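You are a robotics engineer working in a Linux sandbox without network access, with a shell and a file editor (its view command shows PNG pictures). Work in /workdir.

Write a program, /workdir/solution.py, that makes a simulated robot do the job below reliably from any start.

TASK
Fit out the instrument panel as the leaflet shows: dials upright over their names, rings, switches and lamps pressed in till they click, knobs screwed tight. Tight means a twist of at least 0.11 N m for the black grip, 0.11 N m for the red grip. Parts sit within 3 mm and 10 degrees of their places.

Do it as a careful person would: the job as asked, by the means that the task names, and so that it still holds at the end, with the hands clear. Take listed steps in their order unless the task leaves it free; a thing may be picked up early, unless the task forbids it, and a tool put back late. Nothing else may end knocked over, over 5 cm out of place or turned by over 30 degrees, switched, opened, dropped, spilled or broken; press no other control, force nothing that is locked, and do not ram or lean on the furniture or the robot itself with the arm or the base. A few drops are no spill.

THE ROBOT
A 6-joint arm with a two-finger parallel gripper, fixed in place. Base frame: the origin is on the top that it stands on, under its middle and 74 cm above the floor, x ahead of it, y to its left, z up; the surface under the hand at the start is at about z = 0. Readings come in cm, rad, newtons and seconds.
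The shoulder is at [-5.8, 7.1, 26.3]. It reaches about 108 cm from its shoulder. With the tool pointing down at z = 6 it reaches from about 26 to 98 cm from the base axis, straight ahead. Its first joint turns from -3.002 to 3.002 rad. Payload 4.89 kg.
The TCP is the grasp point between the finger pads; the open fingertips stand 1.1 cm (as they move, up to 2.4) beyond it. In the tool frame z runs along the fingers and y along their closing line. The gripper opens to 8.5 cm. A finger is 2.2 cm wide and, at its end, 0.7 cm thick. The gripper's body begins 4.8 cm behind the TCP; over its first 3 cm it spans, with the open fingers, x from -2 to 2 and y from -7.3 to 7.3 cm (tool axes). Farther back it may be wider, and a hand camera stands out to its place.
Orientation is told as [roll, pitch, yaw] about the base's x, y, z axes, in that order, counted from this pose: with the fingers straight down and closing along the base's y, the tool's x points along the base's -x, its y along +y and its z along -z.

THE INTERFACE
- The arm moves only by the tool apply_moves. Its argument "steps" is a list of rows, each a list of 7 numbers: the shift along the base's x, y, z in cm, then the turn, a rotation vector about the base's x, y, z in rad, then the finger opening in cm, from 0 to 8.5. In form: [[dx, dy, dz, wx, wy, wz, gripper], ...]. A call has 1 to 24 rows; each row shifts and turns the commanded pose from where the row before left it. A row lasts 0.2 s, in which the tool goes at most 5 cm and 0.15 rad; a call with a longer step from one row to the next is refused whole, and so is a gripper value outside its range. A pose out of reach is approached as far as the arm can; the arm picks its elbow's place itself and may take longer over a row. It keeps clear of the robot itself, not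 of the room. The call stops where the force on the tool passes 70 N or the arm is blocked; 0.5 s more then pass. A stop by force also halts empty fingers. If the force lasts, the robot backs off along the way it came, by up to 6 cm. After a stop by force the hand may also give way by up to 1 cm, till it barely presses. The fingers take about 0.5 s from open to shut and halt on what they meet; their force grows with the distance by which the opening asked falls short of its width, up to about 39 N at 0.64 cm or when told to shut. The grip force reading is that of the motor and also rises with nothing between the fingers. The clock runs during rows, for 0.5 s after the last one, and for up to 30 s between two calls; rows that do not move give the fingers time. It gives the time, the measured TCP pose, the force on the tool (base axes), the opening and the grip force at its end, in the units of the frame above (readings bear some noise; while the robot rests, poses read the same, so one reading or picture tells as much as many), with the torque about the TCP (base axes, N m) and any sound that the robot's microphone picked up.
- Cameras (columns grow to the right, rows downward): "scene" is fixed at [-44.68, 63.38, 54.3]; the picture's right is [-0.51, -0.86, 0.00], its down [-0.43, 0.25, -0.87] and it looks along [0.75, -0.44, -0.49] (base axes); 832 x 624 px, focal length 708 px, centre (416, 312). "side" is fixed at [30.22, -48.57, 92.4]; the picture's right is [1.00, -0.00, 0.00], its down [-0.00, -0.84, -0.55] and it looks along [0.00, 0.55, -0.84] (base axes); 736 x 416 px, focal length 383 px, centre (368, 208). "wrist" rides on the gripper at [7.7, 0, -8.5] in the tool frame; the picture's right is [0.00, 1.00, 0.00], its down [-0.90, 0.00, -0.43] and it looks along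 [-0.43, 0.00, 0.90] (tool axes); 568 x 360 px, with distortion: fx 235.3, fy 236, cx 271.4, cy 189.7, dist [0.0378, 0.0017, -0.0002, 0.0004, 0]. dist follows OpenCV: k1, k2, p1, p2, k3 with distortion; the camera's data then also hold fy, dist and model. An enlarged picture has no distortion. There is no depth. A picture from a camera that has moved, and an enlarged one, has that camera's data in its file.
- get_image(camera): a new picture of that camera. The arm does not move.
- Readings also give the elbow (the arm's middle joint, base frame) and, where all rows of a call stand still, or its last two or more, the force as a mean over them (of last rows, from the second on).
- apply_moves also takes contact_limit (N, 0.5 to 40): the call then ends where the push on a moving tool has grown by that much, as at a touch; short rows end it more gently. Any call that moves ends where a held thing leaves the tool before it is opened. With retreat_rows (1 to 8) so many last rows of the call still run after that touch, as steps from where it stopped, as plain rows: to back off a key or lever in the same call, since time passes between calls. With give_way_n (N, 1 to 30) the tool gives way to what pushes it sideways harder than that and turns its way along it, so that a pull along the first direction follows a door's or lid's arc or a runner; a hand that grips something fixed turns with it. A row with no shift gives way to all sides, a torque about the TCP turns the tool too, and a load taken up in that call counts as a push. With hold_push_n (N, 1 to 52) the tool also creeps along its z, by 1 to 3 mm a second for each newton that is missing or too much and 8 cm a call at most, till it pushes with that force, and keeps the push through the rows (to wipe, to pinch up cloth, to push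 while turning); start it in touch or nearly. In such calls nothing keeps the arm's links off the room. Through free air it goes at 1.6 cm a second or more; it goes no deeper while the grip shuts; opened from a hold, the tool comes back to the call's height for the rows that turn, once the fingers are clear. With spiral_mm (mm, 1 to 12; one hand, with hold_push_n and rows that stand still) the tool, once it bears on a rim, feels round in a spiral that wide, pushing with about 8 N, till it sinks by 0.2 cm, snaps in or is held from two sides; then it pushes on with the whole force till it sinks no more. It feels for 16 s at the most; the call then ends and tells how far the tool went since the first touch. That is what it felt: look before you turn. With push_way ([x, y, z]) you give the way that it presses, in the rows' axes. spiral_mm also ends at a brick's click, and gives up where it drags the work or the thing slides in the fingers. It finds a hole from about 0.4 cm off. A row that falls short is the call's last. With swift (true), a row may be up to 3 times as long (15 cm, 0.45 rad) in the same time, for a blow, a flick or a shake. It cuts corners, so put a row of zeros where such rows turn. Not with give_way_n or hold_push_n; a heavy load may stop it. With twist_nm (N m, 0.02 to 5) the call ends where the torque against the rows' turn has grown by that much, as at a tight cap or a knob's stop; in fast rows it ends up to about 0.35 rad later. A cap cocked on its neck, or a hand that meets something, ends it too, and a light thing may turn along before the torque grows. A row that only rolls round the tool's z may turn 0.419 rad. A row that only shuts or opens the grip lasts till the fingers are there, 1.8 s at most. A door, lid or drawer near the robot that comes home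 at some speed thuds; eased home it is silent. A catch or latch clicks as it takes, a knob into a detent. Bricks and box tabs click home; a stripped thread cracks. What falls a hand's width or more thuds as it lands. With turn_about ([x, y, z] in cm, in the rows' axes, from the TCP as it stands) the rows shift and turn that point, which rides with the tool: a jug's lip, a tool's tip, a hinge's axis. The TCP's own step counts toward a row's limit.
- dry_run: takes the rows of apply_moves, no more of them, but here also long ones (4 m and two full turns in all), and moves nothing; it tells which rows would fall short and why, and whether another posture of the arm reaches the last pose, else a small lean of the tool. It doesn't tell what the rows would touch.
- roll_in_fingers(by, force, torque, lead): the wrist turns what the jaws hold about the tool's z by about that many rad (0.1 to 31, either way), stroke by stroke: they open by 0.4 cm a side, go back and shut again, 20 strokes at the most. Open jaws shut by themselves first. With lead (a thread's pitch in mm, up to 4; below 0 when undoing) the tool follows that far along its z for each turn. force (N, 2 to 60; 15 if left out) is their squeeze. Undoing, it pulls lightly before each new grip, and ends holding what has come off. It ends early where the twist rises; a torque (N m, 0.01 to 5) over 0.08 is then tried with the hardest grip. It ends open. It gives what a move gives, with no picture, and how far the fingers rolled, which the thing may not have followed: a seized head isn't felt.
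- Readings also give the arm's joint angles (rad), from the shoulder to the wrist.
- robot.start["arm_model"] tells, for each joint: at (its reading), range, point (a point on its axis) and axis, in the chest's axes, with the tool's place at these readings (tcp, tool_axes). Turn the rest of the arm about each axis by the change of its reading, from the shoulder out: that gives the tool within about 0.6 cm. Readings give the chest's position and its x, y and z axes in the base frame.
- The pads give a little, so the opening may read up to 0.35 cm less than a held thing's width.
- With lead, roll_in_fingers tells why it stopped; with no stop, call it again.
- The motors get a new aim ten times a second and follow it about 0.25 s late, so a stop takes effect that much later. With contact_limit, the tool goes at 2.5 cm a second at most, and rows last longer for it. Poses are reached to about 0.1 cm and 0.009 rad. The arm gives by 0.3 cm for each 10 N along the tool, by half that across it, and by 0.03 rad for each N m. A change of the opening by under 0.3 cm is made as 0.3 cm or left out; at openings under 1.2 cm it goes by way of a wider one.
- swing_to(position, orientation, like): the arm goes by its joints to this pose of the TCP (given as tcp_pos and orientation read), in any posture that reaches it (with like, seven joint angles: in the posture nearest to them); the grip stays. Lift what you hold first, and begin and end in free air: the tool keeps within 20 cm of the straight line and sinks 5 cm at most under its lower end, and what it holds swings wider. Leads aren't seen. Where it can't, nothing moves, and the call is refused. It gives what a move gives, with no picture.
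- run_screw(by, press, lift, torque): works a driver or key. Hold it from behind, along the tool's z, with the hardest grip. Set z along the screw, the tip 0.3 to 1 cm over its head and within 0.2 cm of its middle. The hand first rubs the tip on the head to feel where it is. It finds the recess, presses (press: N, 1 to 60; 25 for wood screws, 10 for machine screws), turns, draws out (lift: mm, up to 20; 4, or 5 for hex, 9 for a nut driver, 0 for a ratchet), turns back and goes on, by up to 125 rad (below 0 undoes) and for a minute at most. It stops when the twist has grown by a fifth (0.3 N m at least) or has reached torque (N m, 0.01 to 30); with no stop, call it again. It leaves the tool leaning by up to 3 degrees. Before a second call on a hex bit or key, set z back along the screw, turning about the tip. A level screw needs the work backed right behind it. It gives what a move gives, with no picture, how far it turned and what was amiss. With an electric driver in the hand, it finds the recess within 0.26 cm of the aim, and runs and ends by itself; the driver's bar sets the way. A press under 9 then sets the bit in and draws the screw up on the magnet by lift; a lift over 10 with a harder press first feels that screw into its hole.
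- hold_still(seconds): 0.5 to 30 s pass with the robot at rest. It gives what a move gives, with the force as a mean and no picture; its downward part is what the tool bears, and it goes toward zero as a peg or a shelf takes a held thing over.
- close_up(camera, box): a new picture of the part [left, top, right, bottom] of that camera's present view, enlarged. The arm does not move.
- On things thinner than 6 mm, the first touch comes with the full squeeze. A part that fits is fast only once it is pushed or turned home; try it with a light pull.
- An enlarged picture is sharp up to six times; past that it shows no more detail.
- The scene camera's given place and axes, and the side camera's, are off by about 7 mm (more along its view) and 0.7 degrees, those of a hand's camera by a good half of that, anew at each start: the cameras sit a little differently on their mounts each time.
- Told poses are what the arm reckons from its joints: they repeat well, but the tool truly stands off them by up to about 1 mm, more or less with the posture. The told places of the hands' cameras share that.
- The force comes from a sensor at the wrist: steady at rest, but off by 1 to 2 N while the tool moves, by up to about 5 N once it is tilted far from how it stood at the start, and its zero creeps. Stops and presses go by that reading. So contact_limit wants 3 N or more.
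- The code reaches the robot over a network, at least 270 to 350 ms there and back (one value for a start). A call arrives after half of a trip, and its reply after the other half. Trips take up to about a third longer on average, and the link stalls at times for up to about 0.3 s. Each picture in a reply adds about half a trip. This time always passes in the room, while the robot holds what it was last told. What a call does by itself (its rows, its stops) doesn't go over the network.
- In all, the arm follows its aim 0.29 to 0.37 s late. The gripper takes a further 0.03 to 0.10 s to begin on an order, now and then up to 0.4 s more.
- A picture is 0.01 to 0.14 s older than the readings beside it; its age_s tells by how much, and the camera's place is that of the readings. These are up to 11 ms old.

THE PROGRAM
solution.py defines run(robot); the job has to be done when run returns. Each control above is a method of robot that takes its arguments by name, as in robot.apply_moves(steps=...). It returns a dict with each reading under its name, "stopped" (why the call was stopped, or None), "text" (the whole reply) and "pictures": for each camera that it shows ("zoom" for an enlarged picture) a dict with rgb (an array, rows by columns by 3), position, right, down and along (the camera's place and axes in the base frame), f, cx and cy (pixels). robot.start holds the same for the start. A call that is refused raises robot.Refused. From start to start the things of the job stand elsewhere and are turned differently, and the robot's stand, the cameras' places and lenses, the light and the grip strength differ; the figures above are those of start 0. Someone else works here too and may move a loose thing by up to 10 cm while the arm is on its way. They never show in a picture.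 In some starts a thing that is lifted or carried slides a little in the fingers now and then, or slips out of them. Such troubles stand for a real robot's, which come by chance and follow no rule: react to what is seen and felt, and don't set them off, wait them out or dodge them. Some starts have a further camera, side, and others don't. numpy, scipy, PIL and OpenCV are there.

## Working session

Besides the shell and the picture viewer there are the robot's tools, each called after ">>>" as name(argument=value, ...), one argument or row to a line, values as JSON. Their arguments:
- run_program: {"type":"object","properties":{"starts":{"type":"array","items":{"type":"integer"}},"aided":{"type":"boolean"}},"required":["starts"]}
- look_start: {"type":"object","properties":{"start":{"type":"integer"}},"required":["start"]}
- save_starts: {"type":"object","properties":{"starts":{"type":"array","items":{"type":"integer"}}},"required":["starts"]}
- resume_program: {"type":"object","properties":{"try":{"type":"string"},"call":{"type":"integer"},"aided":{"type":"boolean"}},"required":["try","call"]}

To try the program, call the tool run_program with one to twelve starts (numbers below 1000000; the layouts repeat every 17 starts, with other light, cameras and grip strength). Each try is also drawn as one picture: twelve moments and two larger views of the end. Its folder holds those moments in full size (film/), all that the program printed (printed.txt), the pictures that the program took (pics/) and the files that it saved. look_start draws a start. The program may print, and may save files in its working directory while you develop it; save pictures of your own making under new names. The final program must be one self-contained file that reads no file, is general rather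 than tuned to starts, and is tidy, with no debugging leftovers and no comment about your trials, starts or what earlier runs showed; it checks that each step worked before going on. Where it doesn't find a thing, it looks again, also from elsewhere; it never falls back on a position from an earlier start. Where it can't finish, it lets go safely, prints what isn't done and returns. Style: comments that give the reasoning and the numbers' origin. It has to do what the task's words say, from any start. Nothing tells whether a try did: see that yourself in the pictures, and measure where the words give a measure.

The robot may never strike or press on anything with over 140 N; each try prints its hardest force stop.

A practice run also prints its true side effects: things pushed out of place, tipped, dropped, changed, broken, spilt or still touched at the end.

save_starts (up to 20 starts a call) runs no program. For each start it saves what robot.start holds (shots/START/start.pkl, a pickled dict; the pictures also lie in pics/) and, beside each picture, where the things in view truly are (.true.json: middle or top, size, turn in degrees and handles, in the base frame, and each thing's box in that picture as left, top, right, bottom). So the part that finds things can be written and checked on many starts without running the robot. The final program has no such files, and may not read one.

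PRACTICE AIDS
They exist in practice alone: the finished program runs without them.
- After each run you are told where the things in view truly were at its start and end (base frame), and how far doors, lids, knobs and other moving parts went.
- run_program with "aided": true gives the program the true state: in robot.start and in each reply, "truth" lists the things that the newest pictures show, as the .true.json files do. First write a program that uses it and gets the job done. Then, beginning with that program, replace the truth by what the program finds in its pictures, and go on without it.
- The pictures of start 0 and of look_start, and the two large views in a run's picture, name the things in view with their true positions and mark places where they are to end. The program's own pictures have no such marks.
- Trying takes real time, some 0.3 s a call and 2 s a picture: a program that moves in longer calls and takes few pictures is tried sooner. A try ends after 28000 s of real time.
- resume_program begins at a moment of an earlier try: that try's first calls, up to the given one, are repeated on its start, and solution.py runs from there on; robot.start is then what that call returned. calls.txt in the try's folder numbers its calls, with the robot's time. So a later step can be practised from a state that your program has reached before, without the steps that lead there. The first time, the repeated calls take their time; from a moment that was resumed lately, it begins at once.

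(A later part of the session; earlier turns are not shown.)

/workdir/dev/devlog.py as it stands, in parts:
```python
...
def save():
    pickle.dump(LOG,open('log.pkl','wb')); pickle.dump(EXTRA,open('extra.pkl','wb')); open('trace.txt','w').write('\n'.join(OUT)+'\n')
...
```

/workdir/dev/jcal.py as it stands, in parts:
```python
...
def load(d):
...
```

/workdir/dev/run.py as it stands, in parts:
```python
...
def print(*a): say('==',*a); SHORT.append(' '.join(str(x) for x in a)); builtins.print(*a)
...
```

>>> run_program(
  starts=[13010,13012],
)

```text
start 13010: the program ran to its end; ended at 1432 s after 638 calls; force stops 0; side effects: none; picture: runs/060_start13010/film.png
truly, at the start (base frame, cm): fuel gauge middle [37.5, 30.8, 1.7], turned -77.0 degrees; speed gauge middle [15.8, 29.3, 1.7], turned -161.0 degrees; horizon gauge middle [36.9, 40.3, 1.7], turned -89.0 degrees; altitude gauge middle [21.4, 52.2, 1.7], turned -4.0 degrees; engine gauge middle [18.0, 38.5, 1.7], turned -121.0 degrees; starter key middle [43.5, -22.0, 2.6], turned -90.0 degrees; bezel ring middle [18.7, -14.2, 0.8], turned -107.0 degrees; bezel ring middle [24.8, -23.5, 0.8], turned -112.0 degrees; bezel ring middle [24.8, -35.7, 0.8], turned -122.0 degrees; bezel ring middle [33.2, -13.1, 0.8], turned -105.0 degrees; bezel ring middle [35.4, -26.2, 0.8], turned -104.0 degrees; toggle middle [43.5, 46.5, 2.6], turned -90.0 degrees; toggle middle [43.5, 42.0, 2.6], turned -90.0 degrees; toggle middle [43.5, 37.5, 2.6], turned -90.0 degrees; red lens middle [43.5, -26.5, 2.4], turned -90.0 degrees; green lens middle [43.5, -17.5, 2.4], turned -90.0 degrees
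truly, at the end (base frame, cm): fuel gauge middle [33.8, 23.7, 3.5], turned -90.0 degrees; speed gauge middle [39.5, 17.8, 3.5], turned -90.0 degrees; horizon gauge middle [40.7, 10.0, 3.5], turned -90.0 degrees; altitude gauge middle [39.5, 2.2, 3.5], turned -90.0 degrees; engine gauge middle [33.8, -3.7, 3.5], turned -90.0 degrees; starter key middle [33.5, 10.0, 4.9], turned -90.0 degrees; bezel ring middle [33.7, -3.7, 4.8], turned -104.0 degrees; bezel ring middle [40.7, 10.0, 4.8], turned 23.0 degrees; bezel ring middle [39.5, 2.2, 4.8], turned -122.0 degrees; bezel ring middle [33.7, 23.7, 4.8], turned 29.0 degrees; bezel ring middle [39.5, 17.8, 4.8], turned -45.0 degrees; toggle middle [28.5, 14.5, 4.5], turned -90.0 degrees; toggle middle [28.5, 10.0, 4.5], turned -90.0 degrees; toggle middle [28.5, 5.5, 4.5], turned -90.0 degrees; red lens middle [33.5, 14.5, 4.3], turned 15.0 degrees; green lens middle [33.5, 5.5, 4.3], turned -60.0 degrees
The panel is fitted out.

start 13012: the program ran to its end; ended at 1654 s after 731 calls; force stops 1, the hardest at 70 N; side effects: none; picture: runs/060_start13012/film.png
truly, at the start (base frame, cm): fuel gauge middle [25.4, 35.5, 1.7], turned -33.0 degrees; speed gauge middle [10.5, 31.1, 1.7], turned -50.0 degrees; horizon gauge middle [7.5, 40.2, 1.7], turned -56.0 degrees; altitude gauge middle [-10.0, 34.3, 1.7], turned -2.0 degrees; engine gauge middle [0.9, 32.8, 1.7], turned -48.0 degrees; starter key middle [60.5, 1.1, 2.6], turned -45.0 degrees; bezel ring middle [34.1, -6.7, 0.8], turned -53.0 degrees; bezel ring middle [42.4, -11.2, 0.8], turned -27.0 degrees; bezel ring middle [50.2, -24.9, 0.8], turned -28.0 degrees; bezel ring middle [47.1, 1.1, 0.8], turned -44.0 degrees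; bezel ring middle [58.9, -6.5, 0.8], turned -59.0 degrees; toggle middle [12.0, 49.5, 2.6], turned -45.0 degrees; toggle middle [15.2, 46.3, 2.6], turned -45.0 degrees; toggle middle [18.4, 43.1, 2.6], turned -45.0 degrees; red lens middle [63.6, -2.1, 2.4], turned -45.0 degrees; green lens middle [57.3, 4.2, 2.4], turned -45.0 degrees
truly, at the end (base frame, cm): fuel gauge middle [21.2, 26.5, 3.5], turned -45.0 degrees; speed gauge middle [29.5, 26.4, 3.5], turned -46.0 degrees; horizon gauge middle [35.9, 21.7, 3.5], turned -45.0 degrees; altitude gauge middle [40.5, 15.3, 3.5], turned -45.0 degrees; engine gauge middle [40.6, 7.1, 3.5], turned -46.0 degrees; starter key middle [30.7, 16.7, 4.9], turned -45.0 degrees; bezel ring middle [40.6, 7.1, 4.8], turned 7.0 degrees; bezel ring middle [21.2, 26.4, 4.8], turned 66.0 degrees; bezel ring middle [40.5, 15.3, 4.8], turned 62.0 degrees; bezel ring middle [29.5, 26.4, 4.8], turned -43.0 degrees; bezel ring middle [35.9, 21.7, 4.8], turned 1.0 degrees; toggle middle [30.4, 9.9, 4.5], turned -46.0 degrees; toggle middle [27.2, 13.1, 4.5], turned -45.0 degrees; toggle middle [24.0, 16.3, 4.5], turned -45.0 degrees; red lens middle [27.6, 19.8, 4.3], turned 0.0 degrees; green lens middle [33.9, 13.4, 4.3], turned 0.0 degrees
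The panel is fitted out.
```

```bash
cd /workdir && cat src/*.py > solution.py; sed -n '/^bezel ring/,$p' runs/060_start13010/short.txt | tail -n +18 | cut -c1-130 | head -90; echo ------; cut -c1-150 runs/060_start13012/short.txt | head -50
```

```text
  pressed 24
bezel ring 478.4 -1 #288
  seen bezel ring [-0.01 -0.01] 0.0 0.52
  grip True lean 0.0 posture -1 gap 5.47
  in 0.12 [-0.01 -0.  ]  
  check altitude gauge [0. 0.] -0.1 0.73
  pressed 24
bezel ring 532.2 -1 #320
  seen bezel ring [-0.06 -0.05] 0.0 0.39
  grip True lean 0.2 posture -1 gap 5.41
  in 0.12 [-0.09  0.01]  
  check engine gauge [ 0.05 -0.05] -0.1 0.96
  pressed 24
toggle 591.7 -1 #354
  seen toggle [0.06 0.  ] 0.0 0.65
  grip True lean 0.2 posture -1 gap 1.67
  in 0.14 [0.03 0.04]  
  pressed 24
toggle 654.7 -1 #387
  swing True 
  seen toggle [0. 0.] 0.0 0.82
  grip True lean 0.2 posture 1 gap 1.67
  in 0.12 [-0.01 -0.03]  
  swing True 
  pressed 24
toggle 732.1 -1 #426
  swing True 
  seen toggle [-0.02  0.  ] 0.0 0.81
  grip True lean 0.2 posture 1 gap 1.67
  in 0.11 [-0.01 -0.02]  
  swing True 
  pressed 24
red lens 819.6 -1 #470
  seen red lens [0.1  0.08] 0.0 0.74
  grip True lean 0.0 posture -1 gap 1.67
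  in 0.12 [-0.   -0.02]  
  pressed 24
green lens 869.6 -1 #500
  seen green lens [0.08 0.1 ] 0.0 0.78
  grip True lean 0.0 posture -1 gap 1.77
  in 0.15 [-0.04  0.04]  
  pressed 24
black knob 918.0 -1 #530
  seen black knob [0. 0.] 0.0 0.68
  grip True lean 0.0 posture -1 gap 2.58
  in 0.12 [-0.02  0.  ]  
  rolled (19.897, '') 8.63
  rolled (15.708, '') 8.35
  rolled (1.815, 'stopped: the twist at the wrist rose to the torque asked for') 8.27
red knob 1119.4 -1 #556
  swing True 
  seen red knob [ 0.   -0.02] 0.0 0.79
  put away 2.58
  swing True 
  seen red knob [-0.02  0.  ] 0.0 0.79
  grip True lean 0.0 posture -1 gap 2.58
  in 0.12 [-0.02  0.02]  
  rolled (19.722, '') 8.63
  rolled (15.882, '') 8.33
  rolled (2.234, 'stopped: the twist at the wrist rose to the torque asked for') 8.28
starter key 1394.8 -1 #614
  seen starter key [-0.1  0. ] -1.7 0.94
  grip True lean 0.0 posture -1 gap 0.61
  in 0.00 [-0.01  0.01]  
  check starter key [ 0.   -0.04] 0.0 0.94
The panel is fitted out.
------
  swing True 
panel [30.76 16.56] 314.94 [0.63 0.01 0.15] [ 2.1  3.  -4.9 -1.8  0.3 -0.8  0. ]
  swing True 
  search 18 True 18
fuel gauge 119.6 1 #61
  seen fuel gauge [0. 0.] 0.1 0.96
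  in 0.00 [-0.07  0.06]  
  check fuel gauge [0.05 0.05] -0.4 0.98
speed gauge 161.9 1 #86
  seen speed gauge [0. 0.] 0.1 0.94
  !! grip it was lost in lifting
  !! fit it was lost in lifting
  put away 3.84
speed gauge 186.8 1 #102
  fallen speed gauge 21 3 12 [12.2 29.   1.7] tilt 1 score 0.63 true []
  fallen speed gauge 24 3 3 [12.2 29.   1.8] tilt 2 score 0.59 true []
  seen speed gauge [0.05 0.  ] 0.1 0.92
  in -0.01 [ 0.04 -0.04]  
  check speed gauge [0. 0.] -0.8 0.95
horizon gauge 270.1 1 #147
  seen horizon gauge [0. 0.] 0.0 0.96
  in 0.03 [ 0.01 -0.04]  
  check horizon gauge [0. 0.] 0.0 0.97
altitude gauge 313.1 1 #172
  seen altitude gauge [0. 0.] -0.1 0.92
  in 0.01 [-0.01 -0.01]  
  check altitude gauge [ 0.   -0.05] 5.5 0.69
  !! fit it sits askew
altitude gauge 357.7 1 #197
  in 0.02 [0.04 0.06]  
  check altitude gauge [0.   0.09] -0.1 0.68
engine gauge 400.2 1 #220
  seen engine gauge [0. 0.] 0.0 0.90
  in -0.05 [0.04 0.01]  
  check engine gauge [-0.05  0.05] -0.5 0.97
bezel ring 441.7 1 #243
  seen bezel ring [ 0.02 -0.01] 0.0 0.44
  grip False lean 0.0 posture 1 gap 6.84
  seen bezel ring [ 0.   -0.01] 0.0 0.47
  in -0.15 [-0.04 -0.01]  
  check fuel gauge [-0.05  0.05] -0.5 0.97
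  pressed 24
bezel ring 520.3 1 #288
  seen bezel ring [-0.85  1.21] 0.0 0.04
  seen bezel ring [ 0.   -0.03] 0.0 0.39
  in 0.16 [0.   0.02]  
  check speed gauge [0.05 0.  ] -0.7 0.96
  pressed 24
bezel ring 579.2 1 #324
  seen bezel ring [-0.01 -0.01] 0.0 0.45
```

```bash
cd /workdir && cmp solution.py <(cat src/*.py); ls runs/059_start13010 runs/059_start13010/pics | head -20; ls runs/059_start13010/pics | wc -l; sed -n '1,3p;300,306p' runs/059_start13010/calls.txt | cut -c1-260; cat dev/mkresume.py; ls runs/059_start13012/pics | grep png | tr '\n' ' '
```

```text
runs/059_start13010:
calls.txt
film
film.png
pics
printed.txt
solution.py

runs/059_start13010/pics:
000_scene.json
000_scene.png
000_side.json
000_side.png
000_wrist.json
000_wrist.png
005_wrist.json
005_wrist.png
006_zoom.json
006_zoom.png
009_zoom.json
98
1 1.4 s apply_moves
2 2.5 s dry_run
3 5.3 s apply_moves
300 492.9 s apply_moves
301 494.7 s apply_moves
302 495.1 s dry_run
303 495.4 s dry_run
304 498.8 s apply_moves
305 500.1 s apply_moves
306 501.5 s apply_moves
"""Practice build that takes up a logged try right after a ring was let go: mkresume.py RUNDIR PIC STEP"""
import sys,pickle,glob,numpy as np
d,pic,step=sys.argv[1],int(sys.argv[2]),int(sys.argv[3])
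L=pickle.load(open(d+'/log.pkl','rb')); X=pickle.load(open(d+'/extra.pkl','rb'))
src=''.join(open(f).read() for f in sorted(glob.glob('/workdir/src/*.py')))+open('/workdir/dev/devlog.py').read()
src+='''
def run(robot):
    say(sorted(robot.start), sorted(robot.start.get("pictures",{})))
    if "wrist" not in robot.start.get("pictures",{}):
        robot.start["pictures"]=robot.get_image(camera="wrist")["pictures"]
    f=Fitter(robot); b=f.bench
    f.arm.correct(np.array(%r)); b.white=np.array(%r); b.set_panel(Panel(%r,%r)); b.plan_survey()
    b.left=list(STEPS[%d:10])
    b.fitted=[Part(n,b.panel.to_base(xy),b.panel.angle,1.0,HANDLING[n.split()[-1]].rise) for n,xy in STEPS[:%d]]
    name,xy=b.left[0]; seat=b.panel.to_base(xy)
    f.astray=Part(name,seat,b.panel.angle,0.4,4.0)
    try:
        try: f.check_dial(seat); f.press(f.astray); b.left.pop(0)
        except Trouble: pass
        f.work()
    except Trouble as t: print("Stopped",t)
    finally: f.withdraw(); print("left",b.wanted)
'''%(L[pic]['errors'].tolist(),np.array(X['white']).tolist(),X['panel'][0].tolist(),float(X['panel'][1]),step,step)
src+=open('/workdir/dev/run.py').read()
open('/workdir/solution.py','w').write(src)
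000_scene.png 000_side.png 000_wrist.png 005_wrist.png 006_zoom.png 009_zoom.png 013_zoom.png 016_zoom.png 021_zoom.png 025_zoom.png 035_zoom.png 039_zoom.png 049_wrist.png 053_wrist.png 059_wrist.png 064_wrist.png 071_wrist.png 074_wrist.png 078_wrist.png 083_wrist.png 084_zoom.png 100_wrist.png 101_zoom.png 105_wrist.png 108_wrist.png 112_wrist.png 115_wrist.png 119_wrist.png 122_wrist.png 126_wrist.png 131_wrist.png 136_wrist.png 141_wrist.png 144_wrist.png 148_wrist.png 151_wrist.png 157_wrist.png 160_wrist.png 165_wrist.png 171_wrist.png 174_wrist.png 177_wrist.png 181_wrist.png 184_wrist.png 187_wrist.png 191_wrist.png 194_wrist.png 197_wrist.png 200_wrist.png 204_wrist.png 207_wrist.png 211_wrist.png 214_wrist.png 218_wrist.png 222_wrist.png 225_wrist.png 228_wrist.png 234_wrist.png 239_wrist.png 243_wrist.png 246_wrist.png 250_wrist.png 253_wrist.png 257_wrist.png 260_zoom.png 263_zoom.png 266_zoom.png 270_zoom.png 273_zoom.png 277_zoom.png 281_zoom.png 284_zoom.png 287_zoom.png 290_zoom.png 294_zoom.png 298_zoom.png 301_zoom.png 304_zoom.png 308_zoom.png 312_zoom.png 315_zoom.png 319_zoom.png 323_zoom.png 326_zoom.png 329_zoom.png 334_zoom.png 337_zoom.png 340_zoom.png 343_zoom.png 347_zoom.png 351_zoom.png 354_zoom.png 357_zoom.png 360_zoom.png 365_zoom.png 366_wrist.png 369_wrist.png 372_wrist.png 376_wrist.png 379_wrist.png 382_wrist.png 385_wrist.png 388_wrist.png 
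```

```bash
cd /workdir && python3 - <<'E'
import json,glob,os,numpy as np
d='runs/059_start13010'
T={int(l.split()[0]):l.split()[1] for l in open(d+'/calls.txt')}
for f in sorted(glob.glob(d+'/pics/*.json')):
    n=os.path.basename(f)[:-5]; j=json.load(open(f))
    if int(n[:3])>230: print(n,T.get(int(n[:3])),np.round(j['position'],1),np.round(j['along'],2))
print(j.keys())
E
awk '{print $1,$2,$4}' runs/059_start13010/calls.txt | awk '$3!="apply_moves" && $3!="dry_run"' | tail -22 | tr '\n' ';'; ls runs/059_start13010/film
```

```text
249_zoom 405.7 [41.  21.7 19.1] [-0.41  0.11 -0.9 ]
264_wrist 431.5 [ 27.9 -18.4  20.1] [ 0.3   0.31 -0.9 ]
265_zoom 432.9 [ 27.9 -18.4  20.1] [ 0.3   0.31 -0.9 ]
284_zoom 465.4 [39.5 10.2 19.1] [-0.    0.43 -0.9 ]
297_wrist 487.8 [ 17.  -23.4  20.2] [ 0.43  0.   -0.9 ]
298_zoom 489.2 [ 17.  -23.4  20.2] [ 0.43  0.   -0.9 ]
319_zoom 524.0 [45.9  4.7 19.1] [-0.3  0.3 -0.9]
332_wrist 550.0 [ 17.2 -35.7  20.2] [ 0.43  0.   -0.9 ]
333_zoom 552.0 [ 17.2 -35.7  20.2] [ 0.43  0.   -0.9 ]
354_zoom 591.7 [37.5 -5.2 19. ] [ 0.11  0.41 -0.9 ]
366_wrist 618.3 [ 13.1 -14.1  21.7] [ 0.24 -0.   -0.97]
367_zoom 620.1 [ 13.1 -14.1  21.7] [ 0.24 -0.   -0.97]
382_wrist 658.2 [ 28.  -14.3  18.7] [-0.6  0.  -0.8]
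383_zoom 658.5 [ 28.  -14.3  18.7] [-0.6  0.  -0.8]
388_wrist 676.5 [ 20.4 -32.4  17.3] [-0.35  0.62 -0.7 ]
389_zoom 676.9 [ 20.3 -32.4  17.3] [-0.35  0.62 -0.7 ]
dict_keys(['position', 'right', 'down', 'along', 'f', 'cx', 'cy', 'age_s'])
168 271.5 swing_to;172 275.9 get_image;173 276.7 close_up;191 310.2 close_up;195 314.7 get_image;196 315.8 close_up;213 348.5 close_up;227 369.4 get_image;228 370.3 close_up;246 403.2 close_up;258 419.8 get_image;259 420.7 close_up;278 457.0 close_up;291 475.9 get_image;292 476.8 close_up;311 511.8 close_up;323 529.8 get_image;324 530.5 close_up;338 561.7 get_image;339 562.6 close_up;343 568.5 get_image;344 569.3 close_up;00_0s.png
01_52s.png
02_102s.png
03_176s.png
04_272s.png
05_429s.png
06_599s.png
07_788s.png
08_972s.png
09_1202s.png
10_1486s.png
11_1796s.png
```

```bash
cd /workdir && python3 - <<'E'
from PIL import Image
d='runs/059_start13010/'
ims=[Image.open(d+'film/'+f) for f in ('06_599s.png','07_788s.png','08_972s.png','09_1202s.png')]
print(ims[0].size)
W,H=ims[0].size
out=Image.new('RGB',(1200,800))
for i,im in enumerate(ims):
    out.paste(im.crop((int(W*.38),int(H*.3),int(W*.83),int(H*.75))).resize((533,400),Image.LANCZOS).crop((60,0,460,400)),(400*(i%3),400*(i//3)))
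out.paste(Image.open(d+'pics/367_zoom.png').resize((400,253)),(400,400)); out.paste(Image.open(d+'pics/388_wrist.png').resize((400,253)),(800,400))
out.save('dev/m1.png')
E
sed -n '320,400p' runs/059_start13010/calls.txt | awk '{printf "%s:%s%s ",$1,$2,substr($4,1,1)}'
```

```text
(640, 400)
320:525.4d 321:525.7d 322:529.5a 323:529.8g 324:530.5c 325:532.5a 326:538.2a 327:542.4a 328:543.8a 329:545.1a 330:546.5a 331:548.3a 332:550.0a 333:552.0a 334:553.4d 335:553.7d 336:559.5a 337:561.4a 338:561.7g 339:562.6c 340:564.1d 341:564.5d 342:568.2a 343:568.5g 344:569.3c 345:571.1a 346:576.9a 347:581.1a 348:582.4a 349:583.8a 350:585.2a 351:586.9a 352:588.9a 353:591.3a 354:591.7d 355:592.0d 356:592.3d 357:596.5a 358:597.9a 359:599.3a 360:600.7a 361:601.0d 362:601.4d 363:603.3a 364:609.1a 365:614.9a 366:618.3a 367:620.1a 368:620.5d 369:620.8d 370:622.2a 371:628.0a 372:633.8a 373:637.2a 374:639.0a 375:639.4d 376:639.7d 377:641.0a 378:646.8a 379:652.6a 380:656.0a 381:657.8a 382:658.2d 383:658.5d 384:659.9a 385:665.6a 386:671.4a 387:674.8a 388:676.5a 389:676.9d 390:677.2d 391:678.6a 392:684.3a 393:690.1a 394:693.5a 395:695.3a 396:695.6d 397:696.0d 398:697.3a 399:703.1a 400:708.9a 
```

View /workdir/dev/m1.png

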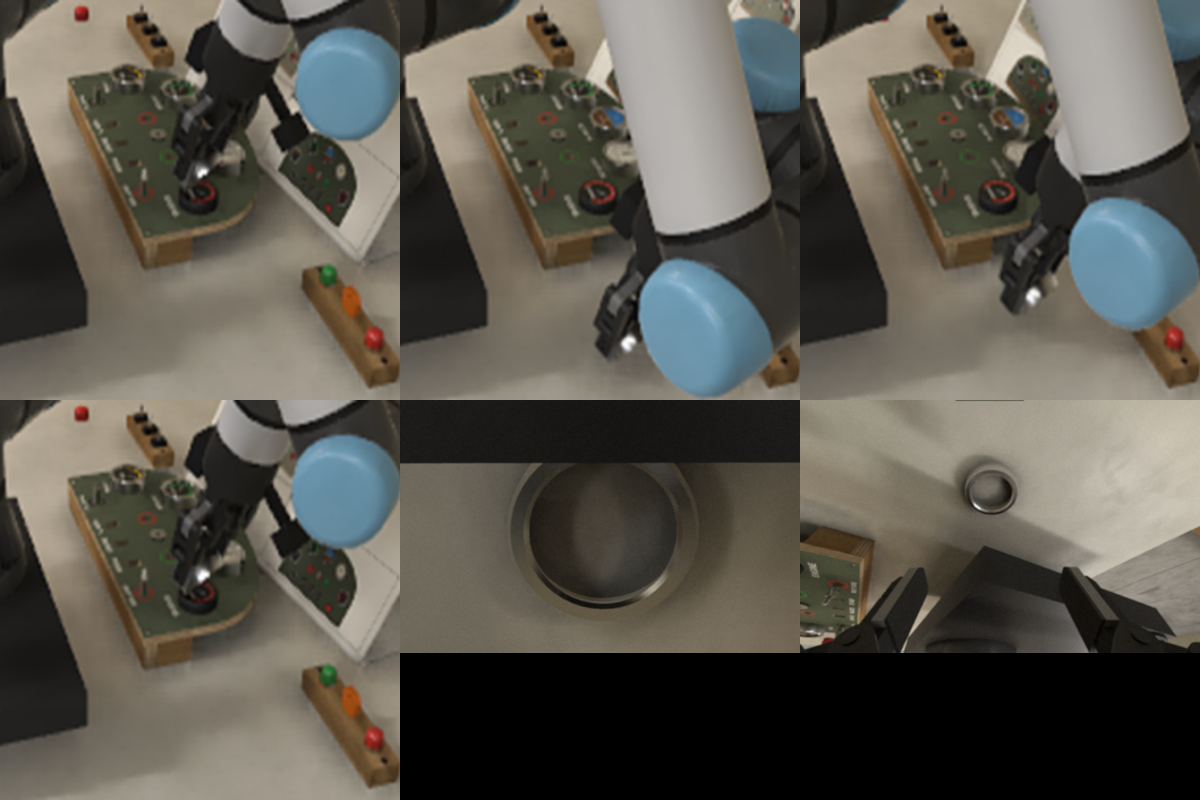

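```bash
cd /workdir && sed -n '/def recover/,/def grip/p' src/60_fitter.py && cat > solution.py <<'E'
import pickle
def run(robot):
    s=robot.start
    print({k:s[k] for k in ("tcp_pos","orientation","finger_gap","contact_force")}); print(s["text"][-300:])
    r=robot.get_image(camera="wrist")
    print([t for t in r.get("truth",[]) if t["name"]=="bezel ring"])
    raise SystemExit(1)
E
```

```text
    def recover(self, seat):
        """Finds the lost part and picks it up, unless it has landed where the usual search sees it."""
        for _ in range(2):
            part = self.bench.find_fallen(*self.lost)
            if part is None or (part.tilt < 0.2 and abs(part.z) < 0.4):
                self.lost = None
                self.bench.look()
                return
            self.lost = part.name, part.xy
            way = self.go_to_pick([part], seat)
            if way is None and abs(part.R[2, 2]) < 0.35:    # fingers 2.2 cm wide have 0.6 cm to spare either side
                way = self.go_to_pick([Endwise(part, aside) for aside in (0.0, 0.6, -0.6)], seat)
            if way is not None and self.grip(way.part, way.pose, way):
                return
        raise Trouble("it has fallen where it cannot be gripped")

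    def back_out(self, path):
        """Leaves along a path, or straight for its end if that is barred."""
        if not self.arm.go(*path) and not self.arm.go(path[-1]):
            raise Trouble("the hand cannot back out")

    def grip(self, part, pose, way):
```

>>> resume_program(
  try="059_start13010",
  call=353,
  aided=true,
)

```text
start 13010: the program crashed; ended at 592 s after 1 calls; force stops 0; side effects: ip bezel0 is still touched; picture: runs/061_start13010/film.png
truly, at the start (base frame, cm): fuel gauge middle [37.5, 30.8, 1.7], turned -77.0 degrees; speed gauge middle [15.8, 29.3, 1.7], turned -161.0 degrees; horizon gauge middle [36.9, 40.3, 1.7], turned -89.0 degrees; altitude gauge middle [21.4, 52.2, 1.7], turned -4.0 degrees; engine gauge middle [18.0, 38.5, 1.7], turned -121.0 degrees; starter key middle [43.5, -22.0, 2.6], turned -90.0 degrees; bezel ring middle [18.7, -14.2, 0.8], turned -107.0 degrees; bezel ring middle [24.8, -23.5, 0.8], turned -112.0 degrees; bezel ring middle [24.8, -35.7, 0.8], turned -122.0 degrees; bezel ring middle [33.2, -13.1, 0.8], turned -105.0 degrees; bezel ring middle [35.4, -26.2, 0.8], turned -104.0 degrees; toggle middle [43.5, 46.5, 2.6], turned -90.0 degrees; toggle middle [43.5, 42.0, 2.6], turned -90.0 degrees; toggle middle [43.5, 37.5, 2.6], turned -90.0 degrees; red lens middle [43.5, -26.5, 2.4], turned -90.0 degrees; green lens middle [43.5, -17.5, 2.4], turned -90.0 degrees
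truly, at the end (base frame, cm): fuel gauge middle [33.8, 23.7, 3.5], turned -90.0 degrees; speed gauge middle [39.5, 17.8, 3.5], turned -91.0 degrees; horizon gauge middle [40.8, 10.0, 3.5], turned -90.0 degrees; altitude gauge middle [39.5, 2.2, 3.5], turned -90.0 degrees; engine gauge middle [33.7, -3.8, 3.5], turned -90.0 degrees; starter key middle [43.5, -22.0, 2.6], turned -90.0 degrees; bezel ring middle [15.5, -23.5, 10.0], turned -124.0 degrees; bezel ring middle [40.7, 10.0, 4.8], turned 23.0 degrees; bezel ring middle [39.5, 2.2, 4.8], turned -47.0 degrees; bezel ring middle [39.5, 17.8, 4.8], turned -62.0 degrees; bezel ring middle [33.7, 23.7, 4.8], turned -90.0 degrees; toggle middle [43.5, 46.5, 2.6], turned -90.0 degrees; toggle middle [43.5, 42.0, 2.6], turned -90.0 degrees; toggle middle [43.5, 37.5, 2.6], turned -90.0 degrees; red lens middle [43.5, -26.5, 2.4], turned -90.0 degrees; green lens middle [43.5, -17.5, 2.4], turned -90.0 degrees
{'tcp_pos': [15.45, -23.45, 11.84], 'orientation': [0.0, -0.349, 2.09], 'finger_gap': 5.41, 'contact_force': [0.1, -0.9, -1.3]}
, -0.03]
finger_gap: 5.41
gripper_force: 38.8
joint angles: [-1.566, 0.457, 0.0, 2.105, -0.885, -1.738, -0.489]
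elbow: [6.81, -18.8, 64.39]
joints allow a turn about the tool's z of: [3.491, -2.443]
chest position: [-0.01, -0.01, 26.29]
chest axes: [[1.0, 0.0, 0.0], [0.0, 1.0, 0.0], [0.0, 0.0, 1.0]]
[{'name': 'bezel ring', 'centre': [15.5, -23.5, 10.0], 'size': [5.5, 5.4, 1.6], 'yaw': -124.0, 'tilt': 51, 'foot_top_z': [6.5, 13.5]}, {'name': 'bezel ring', 'centre': [40.7, 10.0, 4.8], 'size': [5.5, 5.4, 1.6], 'yaw': 23.0, 'tilt': 0, 'foot_top_z': [4.0, 5.6]}, {'name': 'bezel ring', 'centre': [39.5, 2.2, 4.8], 'size': [5.5, 5.4, 1.6], 'yaw': -47.0, 'tilt': 0, 'foot_top_z': [4.0, 5.6]}, {'name': 'bezel ring', 'centre': [39.5, 17.8, 4.8], 'size': [5.5, 5.4, 1.6], 'yaw': -62.0, 'tilt': 0, 'foot_top_z': [4.0, 5.6]}, {'name': 'bezel ring', 'centre': [33.7, 23.7, 4.8], 'size': [5.5, 5.4, 1.6], 'yaw': -90.0, 'tilt': 0, 'foot_top_z': [4.0, 5.6]}]
```

```bash
cd /workdir && cat src/*.py > solution.py; ls runs | tail -2; ls runs/061*/pics
```

```text
060_start13012
061_start13010
400_wrist.json
400_wrist.png
```

```bash
cd /workdir && ls && wc -l src/*.py && cat src/*.py | diff - solution.py | head -5
```

```text
__pycache__
bak
build.sh
dev
pics
runs
shots
solution.py
src
start0
     7 src/00_head.py
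   148 src/10_geom.py
   305 src/20_arm.py
   206 src/25_room.py
   142 src/30_panel.py
   317 src/40_parts.py
   163 src/45_fallen.py
   229 src/50_bench.py
   602 src/60_fitter.py
    18 src/70_job.py
  2137 total
```

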